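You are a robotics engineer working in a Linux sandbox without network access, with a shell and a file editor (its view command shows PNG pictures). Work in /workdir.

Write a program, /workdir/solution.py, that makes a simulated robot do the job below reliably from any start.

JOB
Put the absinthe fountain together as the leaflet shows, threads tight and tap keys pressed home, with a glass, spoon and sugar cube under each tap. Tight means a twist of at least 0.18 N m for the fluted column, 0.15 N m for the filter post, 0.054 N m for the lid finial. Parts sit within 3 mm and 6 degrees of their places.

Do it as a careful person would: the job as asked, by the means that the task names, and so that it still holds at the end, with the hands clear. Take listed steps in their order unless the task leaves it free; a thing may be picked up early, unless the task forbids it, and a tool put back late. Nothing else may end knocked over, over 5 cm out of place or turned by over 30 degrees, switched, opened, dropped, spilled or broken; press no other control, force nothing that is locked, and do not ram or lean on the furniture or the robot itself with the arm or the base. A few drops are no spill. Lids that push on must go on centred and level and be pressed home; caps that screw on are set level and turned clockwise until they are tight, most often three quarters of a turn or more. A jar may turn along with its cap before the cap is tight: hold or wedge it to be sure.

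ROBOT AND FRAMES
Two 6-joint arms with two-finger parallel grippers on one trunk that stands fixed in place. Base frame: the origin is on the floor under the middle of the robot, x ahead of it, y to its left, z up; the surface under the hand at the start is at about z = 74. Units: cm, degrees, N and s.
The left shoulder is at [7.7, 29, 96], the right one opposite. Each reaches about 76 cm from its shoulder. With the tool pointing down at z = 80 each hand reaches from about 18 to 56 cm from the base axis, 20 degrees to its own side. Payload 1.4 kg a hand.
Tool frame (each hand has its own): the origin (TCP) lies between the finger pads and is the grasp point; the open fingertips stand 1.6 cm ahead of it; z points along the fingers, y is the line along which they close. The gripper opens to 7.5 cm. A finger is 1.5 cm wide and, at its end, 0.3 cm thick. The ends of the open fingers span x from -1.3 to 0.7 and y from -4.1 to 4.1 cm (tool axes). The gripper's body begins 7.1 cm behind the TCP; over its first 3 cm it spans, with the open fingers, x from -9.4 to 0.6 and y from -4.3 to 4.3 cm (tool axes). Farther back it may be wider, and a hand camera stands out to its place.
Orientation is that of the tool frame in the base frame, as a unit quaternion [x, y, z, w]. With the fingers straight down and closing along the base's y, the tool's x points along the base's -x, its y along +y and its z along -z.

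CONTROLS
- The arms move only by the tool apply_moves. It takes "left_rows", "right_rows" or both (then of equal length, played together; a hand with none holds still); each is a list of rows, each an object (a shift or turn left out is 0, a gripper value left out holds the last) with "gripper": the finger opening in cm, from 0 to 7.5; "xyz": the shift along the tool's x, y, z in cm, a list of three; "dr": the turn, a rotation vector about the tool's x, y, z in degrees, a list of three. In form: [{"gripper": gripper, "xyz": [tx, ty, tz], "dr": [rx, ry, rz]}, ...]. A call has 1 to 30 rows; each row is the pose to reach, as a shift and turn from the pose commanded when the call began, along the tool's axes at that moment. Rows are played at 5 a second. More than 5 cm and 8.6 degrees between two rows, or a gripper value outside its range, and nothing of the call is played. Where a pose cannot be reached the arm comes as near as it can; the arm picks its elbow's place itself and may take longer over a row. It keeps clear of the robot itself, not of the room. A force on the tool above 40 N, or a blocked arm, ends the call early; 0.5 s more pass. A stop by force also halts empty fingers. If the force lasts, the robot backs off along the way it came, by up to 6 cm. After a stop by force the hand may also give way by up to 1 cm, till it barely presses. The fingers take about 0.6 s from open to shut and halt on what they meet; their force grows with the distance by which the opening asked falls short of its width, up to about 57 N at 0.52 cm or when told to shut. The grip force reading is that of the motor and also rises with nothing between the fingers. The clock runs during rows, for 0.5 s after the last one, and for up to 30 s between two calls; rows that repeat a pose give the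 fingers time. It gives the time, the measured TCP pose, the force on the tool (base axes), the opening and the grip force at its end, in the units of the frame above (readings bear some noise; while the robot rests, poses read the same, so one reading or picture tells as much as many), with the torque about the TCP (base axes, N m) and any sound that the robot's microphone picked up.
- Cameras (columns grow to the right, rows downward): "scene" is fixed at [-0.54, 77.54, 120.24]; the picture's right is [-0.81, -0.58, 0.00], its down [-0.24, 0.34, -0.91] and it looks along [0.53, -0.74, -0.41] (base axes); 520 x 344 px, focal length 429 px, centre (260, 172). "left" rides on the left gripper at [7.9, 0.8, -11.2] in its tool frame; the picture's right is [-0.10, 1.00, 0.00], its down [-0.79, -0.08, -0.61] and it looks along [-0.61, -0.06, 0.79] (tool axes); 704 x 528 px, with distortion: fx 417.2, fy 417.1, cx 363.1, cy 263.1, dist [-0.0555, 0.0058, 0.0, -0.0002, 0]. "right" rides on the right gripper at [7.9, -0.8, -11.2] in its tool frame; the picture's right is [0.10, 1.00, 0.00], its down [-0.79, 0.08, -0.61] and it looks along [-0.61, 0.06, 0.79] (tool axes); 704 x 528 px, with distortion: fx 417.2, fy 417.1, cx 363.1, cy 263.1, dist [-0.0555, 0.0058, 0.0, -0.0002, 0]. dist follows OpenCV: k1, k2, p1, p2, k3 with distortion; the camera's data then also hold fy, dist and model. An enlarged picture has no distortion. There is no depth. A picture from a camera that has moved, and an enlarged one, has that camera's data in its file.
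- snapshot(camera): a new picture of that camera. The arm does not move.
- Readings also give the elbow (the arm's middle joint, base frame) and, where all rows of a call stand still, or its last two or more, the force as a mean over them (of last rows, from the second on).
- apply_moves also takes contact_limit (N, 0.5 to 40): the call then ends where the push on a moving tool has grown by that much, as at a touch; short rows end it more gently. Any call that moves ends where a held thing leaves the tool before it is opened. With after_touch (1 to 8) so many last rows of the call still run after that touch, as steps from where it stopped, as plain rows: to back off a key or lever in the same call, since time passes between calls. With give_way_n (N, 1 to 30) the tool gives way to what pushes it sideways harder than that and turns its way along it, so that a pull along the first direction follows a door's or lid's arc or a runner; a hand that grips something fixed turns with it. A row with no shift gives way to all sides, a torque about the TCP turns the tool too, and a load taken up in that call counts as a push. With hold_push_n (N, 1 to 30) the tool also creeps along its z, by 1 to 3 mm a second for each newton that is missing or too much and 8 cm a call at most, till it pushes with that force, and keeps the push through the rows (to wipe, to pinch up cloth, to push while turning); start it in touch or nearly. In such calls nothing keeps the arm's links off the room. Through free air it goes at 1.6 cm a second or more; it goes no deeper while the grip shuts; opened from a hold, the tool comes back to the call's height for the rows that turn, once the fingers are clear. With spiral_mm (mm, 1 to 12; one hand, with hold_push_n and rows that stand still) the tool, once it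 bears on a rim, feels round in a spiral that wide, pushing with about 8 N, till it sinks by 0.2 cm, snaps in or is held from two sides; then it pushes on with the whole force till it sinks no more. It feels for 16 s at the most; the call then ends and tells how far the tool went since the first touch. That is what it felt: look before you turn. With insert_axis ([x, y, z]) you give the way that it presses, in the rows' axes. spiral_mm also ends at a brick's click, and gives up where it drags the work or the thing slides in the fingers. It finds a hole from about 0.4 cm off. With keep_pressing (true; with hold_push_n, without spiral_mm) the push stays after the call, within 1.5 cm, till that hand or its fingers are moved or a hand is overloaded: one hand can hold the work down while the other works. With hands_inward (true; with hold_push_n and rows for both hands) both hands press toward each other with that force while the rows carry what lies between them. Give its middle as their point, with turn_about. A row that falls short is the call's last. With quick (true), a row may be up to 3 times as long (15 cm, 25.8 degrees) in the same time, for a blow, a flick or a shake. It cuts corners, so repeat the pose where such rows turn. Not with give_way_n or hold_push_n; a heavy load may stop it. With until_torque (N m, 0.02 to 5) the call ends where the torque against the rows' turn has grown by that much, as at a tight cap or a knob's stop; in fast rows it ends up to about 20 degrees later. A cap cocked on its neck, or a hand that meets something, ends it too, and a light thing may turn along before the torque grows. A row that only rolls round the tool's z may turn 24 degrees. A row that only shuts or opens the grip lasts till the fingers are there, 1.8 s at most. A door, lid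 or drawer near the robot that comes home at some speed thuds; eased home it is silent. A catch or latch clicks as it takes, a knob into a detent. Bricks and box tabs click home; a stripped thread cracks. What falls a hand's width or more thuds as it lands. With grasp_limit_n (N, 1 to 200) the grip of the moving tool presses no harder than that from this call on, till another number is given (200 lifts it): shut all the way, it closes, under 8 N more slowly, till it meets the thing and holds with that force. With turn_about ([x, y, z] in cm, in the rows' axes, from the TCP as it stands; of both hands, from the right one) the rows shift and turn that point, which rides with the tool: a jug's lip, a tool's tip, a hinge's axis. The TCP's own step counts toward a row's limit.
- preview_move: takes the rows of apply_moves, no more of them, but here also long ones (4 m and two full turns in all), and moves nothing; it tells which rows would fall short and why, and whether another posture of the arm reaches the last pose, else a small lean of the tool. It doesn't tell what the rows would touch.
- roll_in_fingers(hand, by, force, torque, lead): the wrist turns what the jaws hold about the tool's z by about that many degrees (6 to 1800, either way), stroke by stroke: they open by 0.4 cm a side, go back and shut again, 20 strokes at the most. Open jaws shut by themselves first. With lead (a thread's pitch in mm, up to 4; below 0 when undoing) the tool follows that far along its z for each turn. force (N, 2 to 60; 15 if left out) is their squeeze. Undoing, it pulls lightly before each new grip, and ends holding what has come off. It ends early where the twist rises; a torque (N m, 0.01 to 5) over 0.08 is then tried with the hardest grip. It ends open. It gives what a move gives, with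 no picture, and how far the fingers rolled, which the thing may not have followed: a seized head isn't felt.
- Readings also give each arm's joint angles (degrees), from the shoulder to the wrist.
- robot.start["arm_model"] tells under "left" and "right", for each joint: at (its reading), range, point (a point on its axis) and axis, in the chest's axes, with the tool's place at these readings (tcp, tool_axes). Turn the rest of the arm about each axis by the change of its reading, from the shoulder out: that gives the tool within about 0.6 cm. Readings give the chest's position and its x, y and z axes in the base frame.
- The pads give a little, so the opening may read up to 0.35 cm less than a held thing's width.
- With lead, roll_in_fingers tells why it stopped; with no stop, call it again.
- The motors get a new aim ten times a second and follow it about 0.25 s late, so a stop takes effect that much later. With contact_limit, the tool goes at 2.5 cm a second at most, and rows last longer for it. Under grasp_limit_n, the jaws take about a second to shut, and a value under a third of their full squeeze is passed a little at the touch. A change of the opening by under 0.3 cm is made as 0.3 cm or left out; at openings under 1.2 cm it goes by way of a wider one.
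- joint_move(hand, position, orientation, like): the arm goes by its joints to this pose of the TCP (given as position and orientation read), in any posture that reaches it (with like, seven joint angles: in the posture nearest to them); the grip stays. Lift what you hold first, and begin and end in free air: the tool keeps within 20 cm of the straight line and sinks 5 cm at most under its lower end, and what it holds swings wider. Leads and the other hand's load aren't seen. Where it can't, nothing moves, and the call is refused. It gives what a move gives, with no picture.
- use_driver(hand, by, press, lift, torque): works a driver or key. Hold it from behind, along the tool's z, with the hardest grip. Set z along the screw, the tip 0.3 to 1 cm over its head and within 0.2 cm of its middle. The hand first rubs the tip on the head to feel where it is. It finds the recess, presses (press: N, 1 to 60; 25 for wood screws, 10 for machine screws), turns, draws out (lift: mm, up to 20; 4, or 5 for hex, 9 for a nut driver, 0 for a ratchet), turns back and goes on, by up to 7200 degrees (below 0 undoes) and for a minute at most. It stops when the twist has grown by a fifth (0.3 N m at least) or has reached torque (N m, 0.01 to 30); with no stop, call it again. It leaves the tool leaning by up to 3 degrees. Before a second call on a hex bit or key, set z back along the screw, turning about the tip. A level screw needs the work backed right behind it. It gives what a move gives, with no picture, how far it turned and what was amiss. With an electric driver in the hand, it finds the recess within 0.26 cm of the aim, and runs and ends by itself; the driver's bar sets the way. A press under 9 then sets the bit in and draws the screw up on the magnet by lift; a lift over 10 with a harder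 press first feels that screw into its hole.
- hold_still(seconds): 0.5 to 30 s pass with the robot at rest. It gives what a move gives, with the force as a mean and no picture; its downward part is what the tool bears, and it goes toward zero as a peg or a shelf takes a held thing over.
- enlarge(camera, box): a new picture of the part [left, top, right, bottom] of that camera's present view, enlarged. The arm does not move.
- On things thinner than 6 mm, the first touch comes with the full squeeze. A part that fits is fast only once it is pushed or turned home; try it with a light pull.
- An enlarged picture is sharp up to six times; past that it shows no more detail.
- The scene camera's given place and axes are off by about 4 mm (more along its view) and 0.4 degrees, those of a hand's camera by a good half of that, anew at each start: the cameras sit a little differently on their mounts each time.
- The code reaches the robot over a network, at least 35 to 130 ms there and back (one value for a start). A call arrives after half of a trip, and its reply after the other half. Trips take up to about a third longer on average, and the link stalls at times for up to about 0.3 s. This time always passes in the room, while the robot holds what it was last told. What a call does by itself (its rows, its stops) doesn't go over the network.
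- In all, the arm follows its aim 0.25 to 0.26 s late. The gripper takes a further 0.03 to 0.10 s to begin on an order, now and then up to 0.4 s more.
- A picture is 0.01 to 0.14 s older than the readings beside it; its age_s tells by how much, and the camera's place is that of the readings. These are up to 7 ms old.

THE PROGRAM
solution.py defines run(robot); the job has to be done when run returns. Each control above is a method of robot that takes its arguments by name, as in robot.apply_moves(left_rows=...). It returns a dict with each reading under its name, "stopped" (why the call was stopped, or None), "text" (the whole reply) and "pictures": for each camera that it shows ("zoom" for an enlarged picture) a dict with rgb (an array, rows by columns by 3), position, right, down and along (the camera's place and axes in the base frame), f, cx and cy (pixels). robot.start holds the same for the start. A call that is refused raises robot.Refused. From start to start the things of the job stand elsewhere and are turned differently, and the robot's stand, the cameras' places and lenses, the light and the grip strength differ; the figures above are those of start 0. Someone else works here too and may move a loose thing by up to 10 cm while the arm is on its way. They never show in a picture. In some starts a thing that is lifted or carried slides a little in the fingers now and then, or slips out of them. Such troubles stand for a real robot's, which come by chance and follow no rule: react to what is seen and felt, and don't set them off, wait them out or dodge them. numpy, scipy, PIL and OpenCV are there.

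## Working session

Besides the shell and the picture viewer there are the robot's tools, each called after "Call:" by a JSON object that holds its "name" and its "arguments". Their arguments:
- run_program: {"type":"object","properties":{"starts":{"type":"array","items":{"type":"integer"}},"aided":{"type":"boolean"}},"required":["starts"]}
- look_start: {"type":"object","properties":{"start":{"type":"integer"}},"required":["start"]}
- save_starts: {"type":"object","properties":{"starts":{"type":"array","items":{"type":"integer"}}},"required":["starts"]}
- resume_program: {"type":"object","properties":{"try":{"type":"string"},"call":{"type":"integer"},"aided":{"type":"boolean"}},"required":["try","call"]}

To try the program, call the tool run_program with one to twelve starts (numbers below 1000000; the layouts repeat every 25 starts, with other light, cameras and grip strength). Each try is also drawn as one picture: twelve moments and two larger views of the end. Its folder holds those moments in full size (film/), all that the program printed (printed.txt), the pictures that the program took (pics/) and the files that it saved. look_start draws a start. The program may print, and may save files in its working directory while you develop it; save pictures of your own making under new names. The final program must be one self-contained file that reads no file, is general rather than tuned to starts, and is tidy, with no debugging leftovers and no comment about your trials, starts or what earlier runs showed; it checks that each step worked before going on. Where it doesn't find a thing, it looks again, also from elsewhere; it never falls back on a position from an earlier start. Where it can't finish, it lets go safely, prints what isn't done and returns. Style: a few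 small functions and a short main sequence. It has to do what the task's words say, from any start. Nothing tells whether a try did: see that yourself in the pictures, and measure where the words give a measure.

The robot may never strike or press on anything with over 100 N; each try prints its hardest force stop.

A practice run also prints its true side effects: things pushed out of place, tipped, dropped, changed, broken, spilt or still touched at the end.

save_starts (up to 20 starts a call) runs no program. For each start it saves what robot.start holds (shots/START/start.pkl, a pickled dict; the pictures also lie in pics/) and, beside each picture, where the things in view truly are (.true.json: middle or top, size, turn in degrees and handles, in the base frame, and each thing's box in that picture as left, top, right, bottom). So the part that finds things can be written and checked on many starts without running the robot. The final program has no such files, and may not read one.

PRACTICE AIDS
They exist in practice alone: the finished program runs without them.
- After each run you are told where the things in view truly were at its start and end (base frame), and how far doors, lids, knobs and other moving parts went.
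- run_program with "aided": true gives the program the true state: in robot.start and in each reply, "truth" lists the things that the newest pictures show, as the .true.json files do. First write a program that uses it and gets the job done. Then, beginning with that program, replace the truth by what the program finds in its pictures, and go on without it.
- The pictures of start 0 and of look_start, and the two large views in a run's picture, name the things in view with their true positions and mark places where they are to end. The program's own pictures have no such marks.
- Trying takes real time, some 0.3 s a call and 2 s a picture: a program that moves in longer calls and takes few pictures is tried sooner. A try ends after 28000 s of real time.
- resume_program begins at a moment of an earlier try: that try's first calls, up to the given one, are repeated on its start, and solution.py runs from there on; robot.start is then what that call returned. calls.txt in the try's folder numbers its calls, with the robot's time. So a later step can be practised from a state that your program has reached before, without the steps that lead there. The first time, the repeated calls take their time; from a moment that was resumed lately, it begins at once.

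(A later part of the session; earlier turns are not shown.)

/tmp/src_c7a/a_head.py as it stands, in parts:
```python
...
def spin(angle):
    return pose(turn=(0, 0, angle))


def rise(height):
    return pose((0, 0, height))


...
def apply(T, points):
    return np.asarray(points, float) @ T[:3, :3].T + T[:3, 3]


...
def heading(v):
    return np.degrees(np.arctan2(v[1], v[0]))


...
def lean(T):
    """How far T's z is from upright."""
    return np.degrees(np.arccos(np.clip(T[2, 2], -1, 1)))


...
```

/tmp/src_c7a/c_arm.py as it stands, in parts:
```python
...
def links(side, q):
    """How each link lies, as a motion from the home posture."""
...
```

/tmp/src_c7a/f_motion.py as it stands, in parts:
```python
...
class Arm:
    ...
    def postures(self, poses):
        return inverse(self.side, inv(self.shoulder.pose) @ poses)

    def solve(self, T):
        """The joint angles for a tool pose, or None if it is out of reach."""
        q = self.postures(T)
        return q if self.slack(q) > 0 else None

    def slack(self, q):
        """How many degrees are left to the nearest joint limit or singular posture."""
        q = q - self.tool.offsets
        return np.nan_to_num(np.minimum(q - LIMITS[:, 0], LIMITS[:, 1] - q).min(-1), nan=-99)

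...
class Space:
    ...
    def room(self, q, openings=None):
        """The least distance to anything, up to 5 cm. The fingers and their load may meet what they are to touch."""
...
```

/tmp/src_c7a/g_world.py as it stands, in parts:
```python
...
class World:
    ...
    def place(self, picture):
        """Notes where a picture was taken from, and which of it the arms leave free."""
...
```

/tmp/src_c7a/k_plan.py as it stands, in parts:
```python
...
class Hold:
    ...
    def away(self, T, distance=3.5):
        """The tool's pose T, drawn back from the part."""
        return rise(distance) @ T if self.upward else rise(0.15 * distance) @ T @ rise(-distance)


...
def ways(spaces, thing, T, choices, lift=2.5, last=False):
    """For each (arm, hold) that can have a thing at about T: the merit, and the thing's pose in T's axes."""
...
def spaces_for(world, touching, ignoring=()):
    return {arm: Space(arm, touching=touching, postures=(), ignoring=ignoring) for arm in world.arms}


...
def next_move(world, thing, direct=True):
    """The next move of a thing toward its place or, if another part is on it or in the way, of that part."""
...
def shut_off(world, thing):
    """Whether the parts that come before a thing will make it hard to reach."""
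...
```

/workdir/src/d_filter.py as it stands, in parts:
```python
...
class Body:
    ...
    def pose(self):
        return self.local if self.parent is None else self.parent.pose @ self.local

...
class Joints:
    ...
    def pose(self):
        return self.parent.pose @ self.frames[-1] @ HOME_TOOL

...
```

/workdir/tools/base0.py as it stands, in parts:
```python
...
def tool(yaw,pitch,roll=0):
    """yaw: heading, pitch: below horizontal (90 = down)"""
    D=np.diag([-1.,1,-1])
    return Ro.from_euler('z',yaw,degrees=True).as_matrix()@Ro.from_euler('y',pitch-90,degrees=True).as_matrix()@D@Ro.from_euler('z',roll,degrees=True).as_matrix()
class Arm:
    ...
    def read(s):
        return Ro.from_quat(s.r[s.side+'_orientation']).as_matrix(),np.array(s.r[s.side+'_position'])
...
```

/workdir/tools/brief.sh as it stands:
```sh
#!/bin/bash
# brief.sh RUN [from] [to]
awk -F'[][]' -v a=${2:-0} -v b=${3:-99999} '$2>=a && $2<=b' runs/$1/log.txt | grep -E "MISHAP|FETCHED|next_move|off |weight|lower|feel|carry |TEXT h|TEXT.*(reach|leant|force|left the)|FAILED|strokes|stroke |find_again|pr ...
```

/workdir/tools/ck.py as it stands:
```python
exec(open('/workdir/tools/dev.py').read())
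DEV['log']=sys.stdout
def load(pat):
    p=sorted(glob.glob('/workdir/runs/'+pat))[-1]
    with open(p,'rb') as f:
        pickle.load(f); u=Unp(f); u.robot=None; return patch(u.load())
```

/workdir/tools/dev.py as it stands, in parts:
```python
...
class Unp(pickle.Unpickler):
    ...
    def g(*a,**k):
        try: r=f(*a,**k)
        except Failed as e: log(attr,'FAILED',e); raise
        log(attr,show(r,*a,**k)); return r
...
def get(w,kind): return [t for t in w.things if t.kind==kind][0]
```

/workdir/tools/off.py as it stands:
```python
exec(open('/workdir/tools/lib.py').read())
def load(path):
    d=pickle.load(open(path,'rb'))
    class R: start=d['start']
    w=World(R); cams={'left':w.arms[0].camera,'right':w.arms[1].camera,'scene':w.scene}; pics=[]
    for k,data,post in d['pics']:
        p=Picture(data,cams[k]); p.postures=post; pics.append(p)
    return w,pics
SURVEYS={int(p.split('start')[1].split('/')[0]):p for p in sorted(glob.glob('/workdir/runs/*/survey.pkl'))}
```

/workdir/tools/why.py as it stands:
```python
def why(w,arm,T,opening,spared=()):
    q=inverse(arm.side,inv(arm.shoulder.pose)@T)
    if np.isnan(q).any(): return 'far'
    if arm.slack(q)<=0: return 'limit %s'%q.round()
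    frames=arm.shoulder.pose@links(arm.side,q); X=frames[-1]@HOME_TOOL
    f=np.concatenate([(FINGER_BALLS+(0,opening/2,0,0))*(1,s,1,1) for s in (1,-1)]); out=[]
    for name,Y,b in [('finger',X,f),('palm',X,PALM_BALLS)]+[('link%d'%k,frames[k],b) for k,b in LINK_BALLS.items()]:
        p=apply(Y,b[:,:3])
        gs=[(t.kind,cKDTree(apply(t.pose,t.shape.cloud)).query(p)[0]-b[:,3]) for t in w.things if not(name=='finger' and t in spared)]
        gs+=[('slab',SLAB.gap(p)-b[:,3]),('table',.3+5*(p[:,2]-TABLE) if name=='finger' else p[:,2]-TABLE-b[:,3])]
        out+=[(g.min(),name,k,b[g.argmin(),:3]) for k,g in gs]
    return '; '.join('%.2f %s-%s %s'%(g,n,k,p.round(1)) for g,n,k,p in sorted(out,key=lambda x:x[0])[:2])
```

```bash
cd /workdir; grep -E "^\[" runs/034_start6/log.txt | grep -v TRUTH | cut -c1-420 | head -50; tail -18 runs/034_start6/calls.txt | cut -c1-200
```

```text
[3] travel right to [ 24. -42. 103.] miss [-0.02  0.04  0.05] 0.2deg
[4] travel left to [ 44.   4. 100.] miss [-0.09 -0.15 -0.02] 0.2deg
[6] travel left to [ 28.  -4. 100.] miss [0.3  0.05 0.02] 0.4deg
[8] travel left to [ 20.   4. 100.] miss [-0.19  0.2  -0.19] 0.2deg
[10] travel left to [ 36.  14. 106.] miss [-0.11 -0.07  0.19] 0.2deg
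[12] travel left to [ 44.  28. 100.] miss [ 0.02  0.12 -0.32] 0.3deg
[14] travel left to [ 48.  28. 104.] miss [-0.04 -0.01  0.12] 0.4deg
[16] travel left to [ 44.  28. 100.] miss [0.26 0.07 0.16] 0.4deg
[18] travel left to [ 36.  28. 100.] miss [-0.25 -0.04  0.01] 0.4deg
[21] travel left to [ 20.  36. 100.] miss [-0.14 -0.15  0.01] 0.4deg
[23] travel left to [ 32.  44. 100.] miss [ 0.01 -0.03 -0.22] 0.4deg
[25] travel left to [ 24.  42. 103.] miss [ 0.04 -0.01  0.12] 0.5deg
[26] travel right to [ 44.  -4. 100.] miss [-0.02 -0.23 -0.04] 0.4deg
[28] travel right to [ 28.   4. 100.] miss [-0.08 -0.06  0.02] 0.2deg
[30] travel right to [ 20.  -4. 100.] miss [0.08 0.2  0.13] 0.4deg
[32] travel right to [ 36. -14. 106.] miss [-0.1   0.08  0.27] 0.3deg
[34] travel right to [ 44. -28. 100.] miss [-0.15 -0.15 -0.26] 0.5deg
[36] travel right to [ 48. -28. 104.] miss [-0.08  0.06 -0.25] 0.3deg
[38] travel right to [ 44. -28. 100.] miss [ 0.37 -0.05  0.27] 0.7deg
[40] travel right to [ 36. -28. 100.] miss [0.21 0.04 0.14] 0.3deg
[43] travel right to [ 20. -36. 100.] miss [-0.18  0.05 -0.09] 0.3deg
[45] travel right to [ 32. -44. 100.] miss [-0.27  0.12 -0.2 ] 1.0deg
[47]   see scene plinth 0.65 n=382 shift [ 1.06  0.33 -0.73] turn 1.4
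[48] stock [('plinth', [39.1, -6.8, 74.0], 0), ('leaflet', [59.5, -25.3, 74.1], 0), ('rack', [21.8, 19.9, 74.0], 0), ('spoon', [26.6, -33.8, 75.5], 0), ('spoon', [21.2, -33.6, 75.5], 0), ('rest', [23.8, -33.3, 74.0], 0), ('gasket', [26.9, -18.7, 75.4], 0), ('stand', [26.9, -18.7, 74.0], 0), ('knop', [57.2, 0.9, 73.9], 1), ('crosspiece', [17.6, -4.9, 74.0], 0), ('post', [34.6, 7.9, 75.8], 96), ('bowl', [64.8, 13.5, 74
[48] CHECKPOINT stock
[48] next_move crosspiece right move pitch 52 merit -6.5 to [50. 12. 74.]
[49] travel left to [51.7  21.79 81.88] miss [-0.06  0.26 -0.22] 0.3deg
[50] travel right to [20.13 -8.97 80.2 ] miss [ 0.13 -0.21 -0.07] 0.2deg
[51]   see right crosspiece 0.42 n=352 shift [ 0.33 -0.08 -0.06] turn 0.7
[52]   see left crosspiece 0.48 n=419 shift [0.01 0.12 0.06] turn 0.4
[53] slide right miss [-0.05 -0.02 -0.08] 0.3deg (1.0,) F[-0.6 -1.8  1. ]
[54]   see right crosspiece 0.43 n=285 shift [ 0.02  0.01 -0.11] turn 0.2
[55] slide right miss [-0.06 -0.02 -0.18] 0.3deg (1.0,) F[ 0.1 -0.3  1.1]
[56] grip right (0, 50) -> 0.78 48.5N
[57] grip right (0,) -> 0.78 47.9N
[58] TEXT right hand out of reach, approached as far as the arm can: row 6 (row 6: the arm would meet the robot's body; short by 0.3 cm and 0.0 degrees)
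[58] slide right miss [ 0.07  0.08 -0.43] 0.4deg (0.5,) F[ 0.5  0.1 -3.4]
[59]   see right crosspiece 0.48 n=168 shift [0.09 0.11 0.14] turn 1.5
[59] weight crosspiece 3.03 in hand off [-0.05 -1.04 -1.12  0.14 -0.13  0.23]
[60] TEXT right hand out of reach, approached as far as the arm can: row 1 (row 1: the arm would meet the robot's body; short by 1.5 cm and 1.0 degrees)
[60] travel FAILED the arm fell short
[60] carry FAILED the arm fell short
[60] MISHAP the arm fell short ['attempt', 'fetch', 'carry', 'deliver', 'set_down', 'travel', 'follow', 'play']
[61] travel left to [ 24.  42. 103.] miss [ 0.01 -0.09  0.15] 0.6deg
[62] TEXT right hand out of reach, approached as far as the arm can: row 1 (row 1: the arm would meet the robot's body; short by 1.4 cm and 1.0 degrees)
[62] travel FAILED the arm fell short
[63] TEXT right hand out of reach, approached as far as the arm can: row 1 (row 1: the arm would meet the robot's body; short by 1.4 cm and 1.0 degrees)
[63] travel FAILED the arm fell short
[64] TEXT right hand out of reach, approached as far as the arm can: row 1 (row 1: the arm would meet the robot's body; short by 1.4 cm and 1.0 degrees)
[64] travel FAILED the arm fell short
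48 105.3 s hold_still
49 113.7 s apply_moves
50 117.5 s apply_moves
51 117.6 s enlarge
52 117.8 s enlarge
53 119.0 s apply_moves
54 119.1 s enlarge
55 120.5 s apply_moves
56 121.9 s apply_moves
57 122.7 s apply_moves
58 124.5 s apply_moves
59 124.5 s enlarge
60 125.8 s apply_moves
61 131.5 s apply_moves
62 132.8 s apply_moves
63 133.9 s apply_moves
64 135.3 s apply_moves
65 136.4 s apply_moves
```

```bash
cd /workdir; tools/brief.sh 034_start1 | cut -c1-700; echo; tools/brief.sh 034_start3 | cut -c1-700
```

```text
[48] CK stock
[48] FETCHED|[48] next_move foot right fit pitch 55 merit -0.0 to goal|[60] weight foot 1.98 in hand off [-0.85 0.36 0.24 0.1 0. 0.06]|[71] 2.70 () got 2.72 [-0.06 0.01]|[72] 0.00 (0.7, 0.4) got 0.03 [-0.03 -0.01]|[77] carry foot off [-0.01 -0.02 0. 0.02 0.03 0.11]|[78] CK foot
[78] next_move column right fit pitch 44 merit -0.0 to goal|[90] weight column 1.74 in hand off [-0.24 0.37 0.02 0.03 -0.06 0.05]|[98] 0.50 () got 0.54 [ 0.01 -0. ]|[99] 0.50 (0.7, 0.4) got 0.55 [-0.03 -0.03]|[103] carry column off [-0.33 -0.01 0. 0.01 -0.15 0.59]|[104] CK column
[104] plan_strokes right pitch 44 arc [348 216]|132:0.57|132:0.53|132:0.48|132:0.43|132:0.39|132:0.34|132:0.30|132:0.25|132:0.20|132:0.16|126:0.12|18:0.07|[161] off column [ 0.04 0.04 0. 0.01 -0.02 0.07]|[162] CK columndone
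[162] next_move knop right fit pitch 55 merit -0.0 to goal|[175] weight knop 0.32 in hand off [ 0.6 -0.1 0.05 0.12 0.08 0.06]|[184] 6.10 () got 5.98 [ 0.04 -0.01]|[185] 0.00 (0.7, 0.4) got -0.06 [ 0.02 -0.01]|[190] carry knop off [ 0.75 0.05 -0. 0.02 0.01 -0.01]|[191] CK knop
[191] next_move crosspiece right fit pitch 44 merit -1.2 to goal|[203] weight crosspiece 1.85 in hand off [-0.18 -0.6 -0.28 0.06 -0.04 0.13]|[236] 4.50 () got 4.49 [-0.03 0.06]|[237] 0.00 (0.7, 0.4) got -0.02 [-0.03 0.09]|[242] carry crosspiece off [ 0.39 -0.05 0.24 -0.02 0.09 -0. ]|[243] CK crosspiece
[243] next_move gasket right fit pitch 51 merit -0.7 to goal|[255] weight gasket 0.09 in hand off [ 0.05 -0.28 -0.09 -0.04 -0.06 0.1 ]|[274] 1.50 () got 1.27 [-0.09 -0. ]|[275] 0.00 (0.7, 0.4) got -0.05 [-0.05 -0.01]|[280] carry gasket off [ 0.01 -0.11 0. -0. 0.01 -0.01]|[281] CK gasket
[281] next_move bowl right fit pitch 30 merit -0.2 to goal|[293] weight bowl 2.01 in hand off [-1.23 -2.41 0.14 0.31 -0.15 0.15]|[303] 1.00 () got 1.32 [0.08 0.12]|[304] 0.00 (0.7, 0.4) got -0.03 [0.08 0.15]|[308] carry bowl off [-0.01 -0.17 0. 0.04 0.15 -0.02]|[309] CK bowl
[309] next_move post left move pitch 22 merit -5.6 to [46. -4. 74.]|[322] weight post 0.56 in hand off [-0.27 0.11 0.06 0.05 -0.29 0.12]|[331] carry post off [-0.16 -0.02 -0. -0.01 0.02 0. ]|[332] CK post
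[332] next_move post right fit pitch 48 merit -0.8 to goal|[344] weight post 0.50 in hand off [ 0.54 0.83 -0.11 -0. 0.08 0.08]|[355] 0.60 () got 0.79 [-0.14 -0.06]|[356] 0.60 (0.7, 0.4) got 0.76 [-0.17 -0.08]|[361] carry post off [-0.06 -0.2 -0. 0.03 0.03 0.84]|[362] CK post
[362] plan_strokes right pitch 44 arc [324 240]|84:0.82|84:0.79|84:0.77|84:0.74|84:0.72|84:0.69|84:0.66|84:0.63|84:0.61|84:0.58|84:0.55|84:0.52|84:0.49|84:0.46|84:0.43|84:0.40|84:0.35|84:0.32|84:0.29|84:0.26|84:0.24|84:0.21|84:0.18|84:0.15|84:0.10|72:0.07|18:0.05|[469] off post [-0.08 -0.2 -0. 0.01 -0.02 0.05]|[470] CK postdone
[470] next_move lid right fit pitch 42 merit -0.0 to goal|[483] weight lid 1.54 in hand off [-0.91 0.92 0.07 -0.18 -0.27 -0.17]|[496] -0.10 () got 0.00 [-0.07 0.06]|[497] 0.00 (0.7, 0.4) got -0.01 [-0.02 0.03]|[502] carry lid off [ 0.52 0.16 -0. -0.02 0.05 0.04]|[503] CK lid
[503] next_move finial right fit pitch 8 merit -0.3 to goal|[515] weight finial 0.58 in hand off [-3.14 -1.83 -0.09 -0.01 0.1 0.16]|[535] 0.30 () got 0.37 [0.06 0. ]|[536] 0.40 (0.7, 0.4) got 0.36 [0.03 0. ]|[541] carry finial off [-0.47 0.09 -0. 0. 0.01 0.32]|[542] CK finial
[542] plan_strokes right pitch 14 arc [342 228]|114:0.31|114:0.28|114:0.25|114:0.22|114:0.19|114:0.16|114:0.13|114:0.10|114:0.06|54:0.04|18:0.01|[594] off finial [-0.25 -0.13 0. 0.02 0. 0.02]|[595] CK finialdone
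[595] next_move FAILED found no way to move the key|[595] MISHAP found no way to move the key ['attempt', 'mount', 'mount', 'next_move']|[595] next_move FAILED found no way to move the key|[595] MISHAP found no way to move the key ['attempt', 'mount', 'mount', 'next_move']|[595] next_move FAILED found no way to move the key|[595] MISHAP found no way to move the key ['attempt', 'mount', 'mount', 'next_move']|[595] next_move FAILED found no way to move the key|[595] MISHAP found no way to move the key ['attempt', 'mount', 'mount', 'next_move']|[595] next_move FAILED found no way to move the key|[595] MISHAP found no way to move the key ['attempt', 'mount', 'mount', 'next_move']|[595] next_move

[48] CK stock
[48] FETCHED|[48] next_move foot left fit pitch 55 merit -0.0 to goal|[59] weight foot 0.77 in hand off [-0.93 1.17 -0.1 0.01 -0.07 -0. ]|[77] 2.70 () got 2.86 [0.03 0.04]|[78] 0.00 (0.7, 0.4) got 0.07 [-0.07 0.09]|[83] carry foot off [ 0.2 -0.02 0. 0.08 0.01 0.16]|[84] CK foot
[84] next_move column left fit pitch 44 merit -0.2 to goal|[95] weight column 1.76 in hand off [ 0.33 0.15 0.01 -0.02 0.04 0.1 ]|[113] 0.50 () got 0.57 [0.01 0.05]|[114] 0.50 (0.7, 0.4) got 0.62 [0.02 0.06]|[119] carry column off [-0. -0.11 -0. -0.03 -0.01 0.59]|[120] CK column
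[120] plan_strokes right pitch 44 arc [ 6 -132]|138:0.58|138:0.53|138:0.48|138:0.39|138:0.34|138:0.29|138:0.26|138:0.21|138:0.16|138:0.10|90:0.06|18:0.03|[177] off column [-0.15 0.02 -0. 0. -0.02 0.03]|[178] CK columndone
[178] next_move knop right fit pitch 55 merit -0.0 to goal|[190] weight knop -0.22 in hand off [-0.19 0.41 0.23 -0. 0.02 -0.13]|[206] 6.10 () got 6.17 [0.03 0.06]|[207] 0.00 (0.7, 0.4) got 0.07 [0. 0.08]|[212] carry knop off [ 0.58 0.27 -0. -0.01 0.06 0.02]|[213] CK knop
[213] next_move crosspiece left fit pitch 55 merit -1.0 to goal|[224] weight crosspiece 1.72 in hand off [ 0.02 0.42 -0.51 0.13 0.12 0. ]|[240] 4.50 () got 4.63 [0.01 0. ]|[241] 0.00 (0.7, 0.4) got 0.03 [0.11 0.01]|[246] carry crosspiece off [0.11 0.35 0.19 0.02 0.06 0.02]|[247] CK crosspiece
[247] next_move gasket left fit pitch 51 merit -0.7 to goal|[259] weight gasket -0.63 in hand off [ 0.17 -0.69 0. 0.08 -0.15 0.19]|[268] 1.50 () got 1.39 [0.01 0.06]|[269] 0.00 (0.7, 0.4) got -0.04 [-0.04 0.06]|[274] carry gasket off [ 0.07 0.07 -0. 0.05 0.06 0.03]|[275] CK gasket
[275] next_move bowl left fit pitch 36 merit -0.0 to goal|[286] weight bowl 1.73 in hand off [ 1.72 -0.99 -0.21 0.16 0.13 0.12]|[294] 1.00 () got 1.05 [-0.06 0.02]|[295] 0.00 (0.7, 0.4) got 0.34 [-0.05 0.1 ]|[296] 0.00 (2, 0.4) got 0.31 [-0.05 0.1 ]|[297] 0.00 (4, 0.4) got 0.21 [-0.12 0.05]|[298] feel_round 0.30 got 0.41 [0.09 0.06]|[299] 1.00 () got 1.00 [0.07 0.04]|[300] 0.00 (0.7, 0.4) got 0.34 [ 0.08 -0.04]|[301] 0.00 (2, 0.4) got 0.27 [ 0.03 -0.06]|[302] 0.00 (4, 0.4) got 0.16 [-0.03 -0.1 ]|[307] carry bowl off [ 0.04 0.18 -0. -0.07 0.02 0.1 ]|[308] CK bowl
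[308] next_move post left move pitch 33 merit -4.2 to [34. 6. 74.]|[321] weight post 0.24 in hand off [-0.49 0.74 0.35 -0.1 -0.19 0.09]|[330] carry post off [-0.17 0.33 0. 0.1 -0.1 -0.02]|[331] CK post
[331] next_move post right fit pitch 51 merit -0.6 to goal|[346] weight post 0.44 in hand off [-0.48 -0.5 -0.05 -0.01 -0.16 -0.07]|[371] 0.60 () got 0.68 [-0.03 -0.04]|[372] 0.60 (0.7, 0.4) got 0.64 [ 0. -0.07]|[377] carry post off [ 0.24 0.06 -0. -0.04 0.02 0.77]|[378] CK post
[378] plan_strokes right pitch 44 arc [348 240]|108:0.77|108:0.73|108:0.69|108:0.63|108:0.59|108:0.55|108:0.53|108:0.49|108:0.45|108:0.43|108:0.39|108:0.35|108:0.30|108:0.27|108:0.23|108:0.22|108:0.18|108:0.15|108:0.10|108:0.06|18:0.03|18:0.01|[470] off post [ 0.05 -0.1 -0. 0. 0. 0.02]|[471] CK postdone
[471] next_move lid left fit pitch 42 merit -0.1 to goal|[482] weight lid 0.68 in hand off [ 0.68 0.73 0. -0.15 0.07 0.04]|[499] -0.10 () got 0.05 [ 0.02 -0.09]|[500] 0.00 (0.7, 0.4) got 0.02 [-0.05 -0.09]|[505] carry lid off [ 0.35 -0.33 0. -0.05 0.02 -0.01]|[506] CK lid
[506] next_move finial left fit pitch 8 merit -0.2 to goal|[517] weight finial 0.59 in hand off [ 0.43 0.19 -0.21 -0.03 0.17 0.07]|[530] 0.30 () got 0.26 [0.02 0.03]|[531] 0.40 (0.7, 0.4) got 0.33 [-0.04 0.02]|[536] carry finial off [-0.02 0.3 -0. -0.01 -0. 0.31]|[537] CK finial
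[537] plan_strokes right pitch 22 arc [360 234]|126:0.31|126:0.28|126:0.24|126:0.20|126:0.17|126:0.13|126:0.10|126:0.06|78:0.03|18:0.03|[587] off finial [-0.14 0.08 0. 0.01 -0.02 0.03]|[588] CK finialdone
[588] next_move key left fit pitch -0 merit -1.2 to goal|[600] weight key 0.53 in hand off [-3.18 0.51 -4.82 -0.06 -0.32 0.23]|[610] 0.50 () got 0.93 [-0.05 -0.17]|[611] feel_round 0.30 got 0.72 [-0.06 -0.13]|[612] 0.50 () got 0.71 [-0.1 -0.14]|[613] 0.50 (0.7, 0.4) got 0.50 [-0.06 -0.05]|[618] carry key off [-0.01 1.02 -1.12 -0. -0.11 0.27]|[619] CK key
[631] TEXT heard: snap|[636] off key [ 0.04 -0.03 -1.78 -0.01 0.01 0.01]|[637] CK keydone
[637] next_move key left grab pitch 60 merit -5.6 to [ 26. -17.45 75.01]|[653] weight key -0.42 in hand off [-0.24 0.14 3.51 0.18 0.19 -0.13]|[661] carry FAILED the key may have rolled|[661] MISHAP the key may have rolled ['attempt', 'mount', 'mount', 'carry', 'deliver']|[663] travel FAILED found no free way|[663] travel FAILED found no free way|[663] travel FAILED found no free way|[663] find_again FAILED found no free way|[663] travel FAILED found no free way|[663] travel FAILED found no free way|[663] travel FAILED found no free way|[663] find_again FAILED found no free way|[663] travel FAILED found no free way|[663] travel FAILED found no free way|[663] travel FAILED found no free way|[6
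```

```bash
cd /workdir; export OMP_NUM_THREADS=1 OPENBLAS_NUM_THREADS=1; cat > tmp/s6.py <<'E'
exec(open('/workdir/tools/ck.py').read())
w=load('034_start6/ck_stock*')
th=get(w,'crosspiece'); print(th.position, heading(th.pose[:3,0]))
print('shut',[t.kind for t in w.parts if shut_off(w,t)])
m=next_move(w,th,False); arm=m.arm
T=th.pose@m.grip; print(T)
for h in (0,2,2.5,4,6,8):
    q=arm.solve(rise(h)@T); fr=arm.origin@links(arm.side,q-arm.tool.offsets); R=fr[-1]@HOME_TOOL
    print(h,q,'read tcp',R[:3,3])
    for n,(X,b) in dict(fing=(R,FINGER_BALLS),palm=(R,PALM_BALLS),l2=(fr[2],LINK_BALLS[2]),l3=(fr[3],LINK_BALLS[3])).items():
        P=apply(X,b[:,:3]); g=SLAB.gap(P)-b[:,3]; t=TRUNK.gap(P)-b[:,3]; print('   ',n,'slab %.1f'%g.min(),P[g.argmin()],b[g.argmin()],'trunk %.1f'%t.min(),P[t.argmin()])
E
python3 tmp/s6.py; ls tmp | tr '\n' ' ' | cut -c1-1500; ls runs | head -60 | tr '\n' ' '
```

```text
[17.61 -4.92 74.02] 87.6248446840597
shut ['crosspiece']
[0] next_move crosspiece right move pitch 52 merit -6.5 to [50. 12. 74.]
[[-0.11 -0.79 -0.61 18.  ]
 [-0.99  0.03  0.13 -8.52]
 [-0.08  0.62 -0.78 76.93]
 [ 0.    0.    0.    1.  ]]
0 [ 44.32  42.46 110.87  50.95  58.26 -47.84] read tcp [18.32 -9.97 77.05]
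    fing slab 1.1 [ 17.08 -10.54  75.91] [0.75 0.15 1.6  0.  ] trunk 12.1 [ 17.08 -10.54  75.91]
    palm slab 2.5 [ 19.01 -11.35  84.5 ] [ 1.   4.3 -6.2  0.5] trunk 13.5 [ 19.01 -11.35  84.5 ]
    l2 slab 10.8 [27.61 -3.58 96.86] [24.94  4.07 30.58  0.8 ] trunk 11.8 [ 17.64 -13.16 117.62]
    l3 slab 9.3 [26.14 -5.73 90.49] [24.9   3.54 25.    0.8 ] trunk 20.3 [26.14 -5.73 90.49]
2 [ 44.28  39.25 110.59  54.46  58.28 -47.88] read tcp [18.35 -9.97 79.05]
    fing slab 1.1 [ 17.11 -10.54  77.91] [0.75 0.15 1.6  0.  ] trunk 12.1 [ 17.11 -10.54  77.91]
    palm slab 2.5 [ 19.04 -11.36  86.5 ] [ 1.   4.3 -6.2  0.5] trunk 13.5 [ 19.04 -11.36  86.5 ]
    l2 slab 11.4 [28.23 -7.22 97.15] [25.26  1.04 28.01  0.8 ] trunk 11.0 [ 16.75 -14.04 118.6 ]
    l3 slab 9.4 [26.17 -5.73 92.49] [24.9   3.54 25.    0.8 ] trunk 20.4 [26.17 -5.73 92.49]
2.5 [ 44.27  38.48 110.46  55.37  58.28 -47.89] read tcp [18.35 -9.97 79.55]
    fing slab 1.1 [ 17.12 -10.54  78.41] [0.75 0.15 1.6  0.  ] trunk 12.1 [ 17.12 -10.54  78.41]
    palm slab 2.5 [ 19.05 -11.36  87.  ] [ 1.   4.3 -6.2  0.5] trunk 13.5 [ 19.05 -11.36  87.  ]
    l2 slab 11.4 [28.25 -7.21 97.58] [25.26  1.04 28.01  0.8 ] trunk 10.7 [ 16.53 -14.25 118.83]
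    l3 slab 9.4 [26.18 -5.73 92.99] [24.9   3.54 25.    0.8 ] trunk 20.4 [26.18 -5.73 92.99]
4 [ 44.24  36.24 109.96  58.13  58.29 -47.92] read tcp [18.38 -9.97 81.05]
    fing slab 1.1 [ 17.14 -10.54  79.92] [0.75 0.15 1.6  0.  ] trunk 12.1 [ 17.14 -10.54  79.92]
    palm slab 2.6 [ 19.07 -11.36  88.5 ] [ 1.   4.3 -6.2  0.5] trunk 13.6 [ 19.07 -11.36  88.5 ]
    l2 slab 12.1 [28.86 -3.67 98.43] [27.19  3.19 30.09  0.8 ] trunk 10.1 [ 15.87 -14.9  119.45]
    l3 slab 9.4 [26.2  -5.73 94.49] [24.9   3.54 25.    0.8 ] trunk 20.4 [26.2  -5.73 94.49]
6 [ 44.2   33.44 108.98  61.92  58.31 -47.96] read tcp [18.4  -9.98 83.05]
    fing slab 1.2 [ 17.17 -10.55  81.92] [0.75 0.15 1.6  0.  ] trunk 12.2 [ 17.17 -10.55  81.92]
    palm slab 3.6 [ 20.09 -11.44  89.64] [ 1.    2.98 -6.2   0.5 ] trunk 13.6 [ 19.09 -11.36  90.51]
    l2 slab 12.7 [29.52 -6.04 99.04] [27.41  1.04 28.27  0.8 ] trunk 9.2 [ 15.01 -15.73 120.18]
    l3 slab 10.1 [26.23 -5.73 96.5 ] [24.9   3.54 25.    0.8 ] trunk 20.4 [26.23 -5.73 96.5 ]
8 [ 44.16  30.88 107.66  65.83  58.32 -48.01] read tcp [18.43 -9.98 85.06]
    fing slab 1.2 [ 17.19 -10.55  83.92] [0.75 0.15 1.6  0.  ] trunk 12.2 [ 17.19 -10.55  83.92]
    palm slab 5.1 [ 21.61 -11.55  90.33] [ 1.    0.99 -6.2   0.5 ] trunk 13.6 [ 19.12 -11.37  92.51]
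    l2 slab 13.6 [30.37 -5.61 99.99] [28.51  0.79 28.18  0.8 ] trunk 8.4 [ 14.19 -16.53 120.8 ]
    l3 slab 11.1 [27.82 -4.54 97.46] [27.11  3.32 25.    0.8 ] trunk 20.5 [26.26 -5.73 98.5 ]
a.png al align.pkl b.png boot.py c.png crop.py det.py det.txt det0.pkl det0.png det1.pkl det1.png det10.pkl det10.png det11.pkl det11.png det12.pkl det12.png det13.pkl det13.png det14.pkl det14.png det15.pkl det15.png det16.pkl det16.png det18.pkl det18.png det19.pkl det19.png det2.pkl det2.png det3.pkl det3.png det34.pkl det34.png det4.pkl det4.png det42.pkl det42.png det5.pkl det5.png det6.pkl det6.png det7.pkl det7.png det8.pkl det8.png dev_all.py g1.py g2.py id.py id2.py k1.py k2.py m.jpg m.png m2.png maps.py mask_left.png mask_right.png p1.txt p2.txt plan.py s1.py s6.py sc0.png sc1.png slab.py surv.py t1.py top.py top2.py tri.py trk.py w1.py w2.py w3.py why1.py 
002_start0 003_start0 004_start13 004_start2 005_start0 006_start0 007_start0 008_start0 009_start0 010_start4 010_start8 011_start0 011_start1 011_start13 011_start15 011_start34 011_start4 011_start42 011_start6 012_start0 012_start13 013_start0 014_start0 015_start0 016_start10 016_start11 016_start12 016_start14 016_start16 016_start18 016_start19 016_start2 016_start3 016_start5 016_start7 017_start4 018_start4 019_start10 019_start2 020_start10 020_start2 020_start5 021_start2 022_start2 023_start2 024_start2 025_start2 026_start2 027_start2 028_start2 029_start2 030_start2 031_start2 032_start2 033_start2 034_start0 034_start1 034_start3 034_start6 
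```

View /workdir/runs/034_start6/film.png

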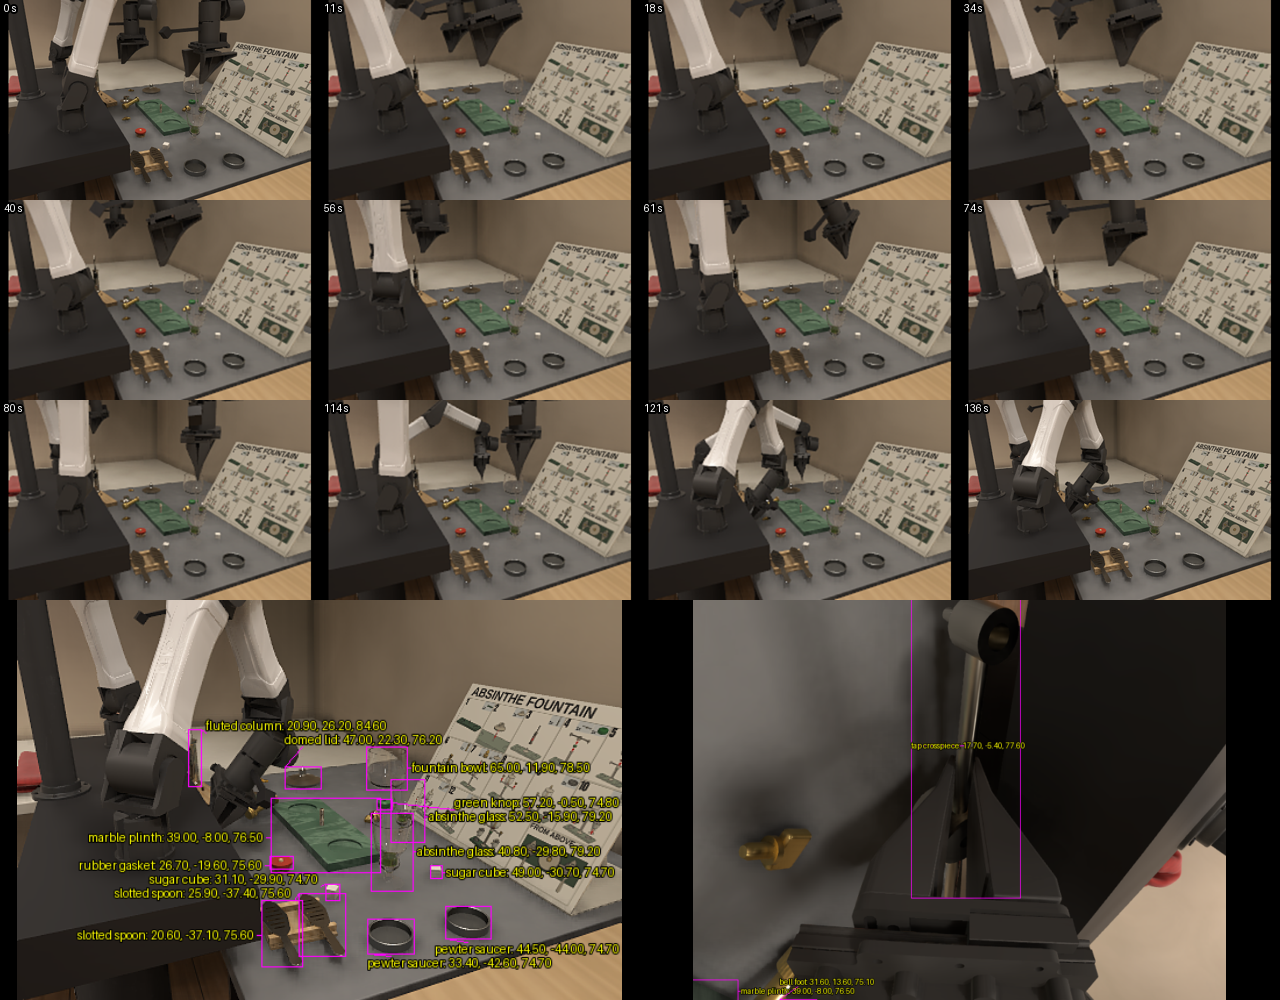

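```bash
cd /workdir; cat > solution.py <<'E'
import numpy as np
from scipy.spatial.transform import Rotation
def run(robot):
    r=robot.start
    def probe(r,tag):
        R=Rotation.from_quat(r['right_orientation']).as_matrix()
        print(tag,r['right_position'],r['right_grip_width'])
        for dx in (0,.5,1,1.5,2,3):
            rows=[{'xyz':list(R.T@np.array([dx,0,0]))}]+[{'xyz':list(R.T@np.array([dx,0,h]))} for h in range(1,14)]
            t=robot.preview_move(right_rows=rows)['text']
            print(dx,t[:230].replace('\n',' '))
    probe(r,'open')
    robot.apply_moves(right_rows=[{'gripper':0}]*3,grasp_limit_n=50)
    r=robot.apply_moves(right_rows=[{'gripper':0}]*2)
    probe(r,'held')
E
```

```text
(no output)
```

Call:
{"name": "resume_program", "arguments": {"try": "034_start6", "call": 55}}

```text
start 6: the program ran to its end; ended at 124 s after 14 calls; force stops 0; side effects: af taps is still touched; picture: runs/035_start6/film.png
truly, at the start (base frame, cm): marble plinth middle [39.0, -8.0, 76.5], turned -90.0 degrees; bell foot middle [31.6, 13.6, 75.1], turned -83.0 degrees; green knop middle [57.2, -0.5, 74.8], turned -147.0 degrees; tap crosspiece middle [17.7, -5.6, 75.5], turned -93.0 degrees; rubber gasket middle [26.7, -19.6, 75.6], turned -76.0 degrees; fountain bowl middle [65.0, 11.9, 78.5], turned -97.0 degrees; domed lid middle [47.0, 22.3, 76.2], turned -71.0 degrees; pewter saucer middle [44.5, -44.0, 74.7], turned 0.0 degrees; absinthe glass middle [52.5, -15.9, 79.2], turned 117.0 degrees; slotted spoon middle [20.6, -37.1, 75.6], turned -94.0 degrees; sugar cube middle [49.0, -30.7, 74.7], turned 58.0 degrees; pewter saucer middle [33.4, -42.6, 74.7], turned -97.0 degrees; absinthe glass middle [40.8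, -29.8, 79.2], turned -26.0 degrees; slotted spoon middle [25.9, -37.4, 75.6], turned -94.0 degrees; sugar cube middle [31.1, -29.9, 74.7], turned -135.0 degrees; fluted column middle [20.9, 26.2, 84.6], turned -79.0 degrees
truly, at the end (base frame, cm): marble plinth middle [39.0, -8.0, 76.5], turned -90.0 degrees; bell foot middle [31.6, 13.6, 75.1], turned -83.0 degrees; green knop middle [57.2, -0.5, 74.8], turned -147.0 degrees; tap crosspiece middle [17.6, -5.5, 75.5], turned -94.0 degrees; rubber gasket middle [26.7, -19.6, 75.6], turned -76.0 degrees; fountain bowl middle [65.0, 11.9, 78.5], turned -97.0 degrees; domed lid middle [47.0, 22.3, 76.2], turned -71.0 degrees; pewter saucer middle [44.5, -44.0, 74.7], turned 0.0 degrees; absinthe glass middle [52.5, -15.9, 79.2], turned 117.0 degrees; slotted spoon middle [20.6, -37.1, 75.6], turned -94.0 degrees; sugar cube middle [49.0, -30.7, 74.7], turned 58.0 degrees; pewter saucer middle [33.4, -42.6, 74.7], turned -97.0 degrees; absinthe glass middle [40.8, -29.8, 79.2], turned -26.0 degrees; slotted spoon middle [25.9, -37.4, 75.6], turned -94.0 degrees; sugar cube middle [31.1, -29.9, 74.7], turned -135.0 degrees; fluted column middle [20.9, 26.2, 84.6], turned -79.0 degrees
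open [18.01, -9.92, 77.26] 2.0
0 right hand would fall short: row 3, 4, 5, 6, 7, 8, 9, 10, 11, 12, 13, 14 (row 3: the arm would meet the robot's body; short by 0.4 cm and 0.0 degrees; another posture of the arm reaches the last pose)
0.5 right hand would fall short: row 4, 5, 6, 7, 8, 9, 10, 11, 12, 13, 14 (row 4: the arm would meet the robot's body; short by 0.6 cm and 0.0 degrees; another posture of the arm reaches the last pose)
1 every row is in reach
1.5 every row is in reach
2 every row is in reach
3 every row is in reach
held [17.92, -9.92, 77.31] 0.78
0 right hand would fall short: row 5, 6, 7, 8, 9, 10, 11, 12, 13, 14 (row 5: the arm would meet the robot's body; short by 1.2 cm and 0.0 degrees; another posture of the arm reaches the last pose)
0.5 every row is in reach
1 every row is in reach
1.5 every row is in reach
2 every row is in reach
3 every row is in reach
```

```bash
cd /workdir; export OMP_NUM_THREADS=1 OPENBLAS_NUM_THREADS=1; cat tmp/why1.py; cat tmp/plan.py; cat > tmp/s1.py <<'E'
exec(open('/workdir/tools/ck.py').read())
w=load('034_start1/ck_finialdone*')
print('plinth',w.plinth.position)
for th in w.loose[:2]:
    print(th.kind,th.position,heading(th.pose[:3,2]),lean(th.pose),'goal',th.place.pose[:3,3])
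    choices=list(itertools.product(w.arms,HOLDS['key']))
    st=ways(spaces_for(w,[th]),th,th.pose,choices); print('start',[(a.name,h.use,round(v,1)) for (a,h),(v,_) in st.items()][:8],len(st))
    en=ways(spaces_for(w,[th,th.place.base]),th,th.place.pose,[k for k in choices if k[1].use=='fit'],1.7,True); print('end',[(a.name,round(v,1)) for (a,h),(v,_) in en.items()])
    for a,h in choices:
        if h.use=='fit':
            sp=spaces_for(w,[th,th.place.base])[a]
            for t in (0,180):
                T=th.place.pose@spin(t)@h.pose; q=a.postures(np.array([T,h.away(T),rise(1.7)@T])); s=a.slack(q)
                if s.max()>-30: print(a.name,'pitch %.0f'%np.degrees(np.arcsin(-h.pose[2,2])),q[0],s,[round(sp.room(x,[3.2]),1) for x in q if not np.isnan(x).any()])
E
python3 tmp/s1.py
```

```text
exec(open('/workdir/tmp/plan.py').read().split("if __name__")[0]); exec(open('/workdir/tools/why.py').read())
def explain(w,th,T,base=None,last=False):
    res=[]
    for arm in w.arms:
        sp=Space(arm,touching=[th,base],postures=())
        for hold in HOLDS[th.kind]:
            if last and hold.use!='fit': continue
            for turn in range(0,360,PERIODS.get(th.kind,8)):
                X=(ground(th.shape,T) if hold.use=='grab' else T@spin(turn))@hold.pose; op=hold.width+.9 if last else hold.opening
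                Xs=[X,hold.away(X),rise(th.place.entry+.5 if last else 2.5)@X]; q=arm.postures(np.array(Xs)); sl=arm.slack(q)
                if sl.min()>1: r=[sp.room(a,[op]) for a in q]; res.append((min(r),sl.min(),arm,Xs[np.argmin(r)],hold,np.argmin(r)))
                elif sl.min()>-30: res.append((-2+sl.min()/10,sl.min(),arm,Xs[sl.argmin()],hold,sl.argmin()))
                if hold.use=='grab': break
    for r,sl,arm,X,hold,k in sorted(res,key=lambda x:-x[0])[:2]:
        print('   ',arm.name,hold.use,'k%d pitch %.0f head %.0f slack %.0f room %.2f'%(k,np.degrees(np.arcsin(-X[2,2])),heading(X[:,2]),sl,r),why(w,arm,X,hold.width+.9 if last else hold.opening,[th,base]))
for a in sys.argv[1:]:
    s,i=map(int,a[:-1].split(':')); next_move=lambda *a:None; shut_off=lambda *a:False; w,th,place=go(s,i)
    print(a,th.kind,th.position,'%.0f'%heading(th.pose[:3,0]))
    explain(w,th,th.pose) if a[-1]=='s' else explain(w,th,place.pose,place.base,True)
exec(open('/workdir/tools/off.py').read())
import sys
def stock(s):
    w,pics=load(SURVEYS[s]); w.recall(pics[0].postures)
    for k,T in pickle.load(open(f'tmp/det{s}.pkl','rb')): w.things.append(Body(w.belief,k,T,np.zeros(6)))
    pl=w.plinth=w.things[0]
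    if pl.pose[1,0]<0: pl.local=pl.local@spin(180)
    w.top=table_top(w.things); assign_places(w)
    return w
def show(p,th): return ('' if p.thing is th else '[%s]'%p.thing.kind)+'%s%s'%(p.arm.name[0],'G' if p.hold.use=='grab' else '%.0f'%np.degrees(np.arcsin(-p.hold.pose[2,2])))+('/%.0f'%p.merit if p.merit<(-2 if p.place is th.place else -6) else '')+('' if p.place is th.place else '>')
def go(s,upto=None):
    w=stock(s); t=time.time(); out='EARLY'
    for th in w.loose:
        if shut_off(w,th):
            out+=' '+th.kind+':'
            for n in range(3):
                p=next_move(w,th,False)
                if p is None: out+='NONE'; break
                out+=show(p,th); p.thing.parent,p.thing.local=p.place.base,p.place.seat
                if p.thing is th: break
    out+=' | %.0fs'%(time.time()-t)
    for i,th in enumerate(list(w.loose)):
        o=''
        if i==upto: return w,th,th.place
        for n in range(5):
            p=next_move(w,th)
            if p is None: o+='NONE'; break
            o+=show(p,th)
            if p.place is th.place: break
            p.thing.parent,p.thing.local=p.place.base,p.place.seat
        if len(o)>3: out+=' %d%s:'%(i,th.kind[:4])+o
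        th.parent,th.local=th.place.base,th.place.seat; w.loose.remove(th)
    print(s,'%.0fs'%(time.time()-t),out,flush=True)
if __name__=='__main__':
  for s in map(int,sys.argv[1:]): go(s)
plinth [ 59.92 -19.15  74.  ]
key [56.07 19.44 75.1 ] -51.15293101134886 110.05511315100628 goal [ 59.88 -19.13  92.03]
start [('left', 'grab', np.float64(-2.5)), ('left', 'grab', np.float64(-2.4)), ('left', 'grab', np.float64(-2.4)), ('left', 'grab', np.float64(-2.4)), ('left', 'grab', np.float64(-2.4)), ('left', 'grab', np.float64(-2.5)), ('left', 'grab', np.float64(-2.5)), ('left', 'grab', np.float64(-2.6))] 90
end []
left pitch -18 [ 52.34    nan    nan    nan 139.17 -20.83] [-99.    -4.11 -99.  ] [np.float64(0.1)]
left pitch -10 [ 52.31    nan    nan    nan 141.39 -11.54] [-99.    13.93 -99.  ] [np.float64(0.1)]
left pitch -0 [ 51.9     nan    nan    nan 141.89   1.17] [-99.    13.31 -99.  ] [np.float64(0.1)]
right pitch -25 [  17.67   55.11  122.05 -111.15  106.2    -6.84] [-24.26 -31.77 -21.74] [np.float64(-0.0), np.float64(0.3), np.float64(-0.0)]
right pitch -18 [  17.76   47.88  125.59 -100.21  107.     -4.8 ] [-13.31 -20.14 -10.35] [np.float64(0.1), np.float64(0.1), np.float64(-0.1)]
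right pitch -10 [ 17.7   39.91 127.39 -85.67 107.44  -2.3 ] [ 1.22 -4.01  4.6 ] [np.float64(0.0), np.float64(0.1), np.float64(-0.0)]
right pitch -0 [ 17.41  31.46 126.07 -65.42 107.27   0.85] [21.47 18.93 25.13] [np.float64(-0.2), np.float64(0.1), np.float64(-0.2)]
right pitch 8 [ 17.01  26.76 122.25 -48.56 106.58   3.24] [38.33 37.86 42.04] [np.float64(-0.3), np.float64(0.1), np.float64(-0.3)]
right pitch 14 [ 16.63  24.7  117.93 -35.97 105.79   4.88] [50.92 48.22 53.44] [np.float64(-0.3), np.float64(0.1), np.float64(-0.2)]
right pitch 18 [ 16.35  24.04 114.42 -27.7  105.15   5.89] [54.05 52.26 54.08] [np.float64(-0.3), np.float64(0.1), np.float64(-0.2)]
saucer [ 43.69 -39.33  73.96] 121.66275215280619 0.4282392701490584 goal [60.   -9.15 75.1 ]
start [('right', 'grab', np.float64(-2.6)), ('right', 'grab', np.float64(-2.7)), ('right', 'grab', np.float64(-2.5)), ('right', 'grab', np.float64(-1.6)), ('right', 'grab', np.float64(-1.7)), ('right', 'grab', np.float64(-1.5)), ('right', 'grab', np.float64(-2.6)), ('right', 'grab', np.float64(-1.6))] 56
end []
left pitch -18 [ 45.79 108.31  33.71 -75.74 132.82 -17.22] [ 7.7   4.29 12.68] [np.float64(-11.0), np.float64(-11.6), np.float64(-9.3)]
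left pitch -10 [ 45.78  95.57  52.01 -70.51 134.68  -9.75] [20.28 12.06 20.01] [np.float64(-9.6), np.float64(-9.7), np.float64(-7.9)]
left pitch -0 [ 45.38  85.19  61.75 -55.75 135.12   0.28] [28.68 25.93 28.68] [np.float64(-7.5), np.float64(-7.0), np.float64(-5.8)]
left pitch 8 [ 44.78  79.54  63.54 -40.76 133.94   8.05] [29.86 27.26 29.86] [np.float64(-5.6), np.float64(-4.5), np.float64(-3.9)]
left pitch 14 [ 44.19  76.89  61.87 -28.51 132.25  13.34] [31.55 29.17 31.55] [np.float64(-4.0), np.float64(-2.6), np.float64(-2.3)]
left pitch 18 [ 43.72  75.94  59.35 -20.04 130.79  16.53] [33.01 30.8  33.01] [np.float64(-2.9), np.float64(-1.3), np.float64(-1.2)]
right pitch -25 [  31.31   94.57   84.02 -115.58  118.71  -13.45] [-28.68 -35.42 -28.78] [np.float64(-12.1), np.float64(-13.0), np.float64(-10.4)]
right pitch -18 [  31.47   87.32   92.81 -109.27  120.25   -9.63] [-22.38 -29.34 -21.99] [np.float64(-11.0), np.float64(-11.6), np.float64(-9.3)]
right pitch -10 [ 31.4   79.28 100.42 -99.59 121.2   -4.89] [-12.7  -19.45 -11.78] [np.float64(-9.6), np.float64(-9.7), np.float64(-7.9)]
right pitch -0 [ 30.96  69.76 106.25 -84.21 121.09   1.21] [ 2.68 -2.99  4.2 ] [np.float64(-7.5), np.float64(-7.0), np.float64(-5.8)]
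right pitch 8 [ 30.35  63.06 107.86 -69.89 119.98   5.85] [17.   12.73 18.93] [np.float64(-5.6), np.float64(-4.5), np.float64(-3.9)]
right pitch 14 [ 29.76  58.89 107.29 -58.4  118.63   9.02] [28.49 25.4  30.64] [np.float64(-4.0), np.float64(-2.6), np.float64(-2.3)]
right pitch 18 [ 29.32  56.63 106.08 -50.55 117.52  10.95] [36.34 34.03 38.61] [np.float64(-2.9), np.float64(-1.3), np.float64(-1.2)]
```

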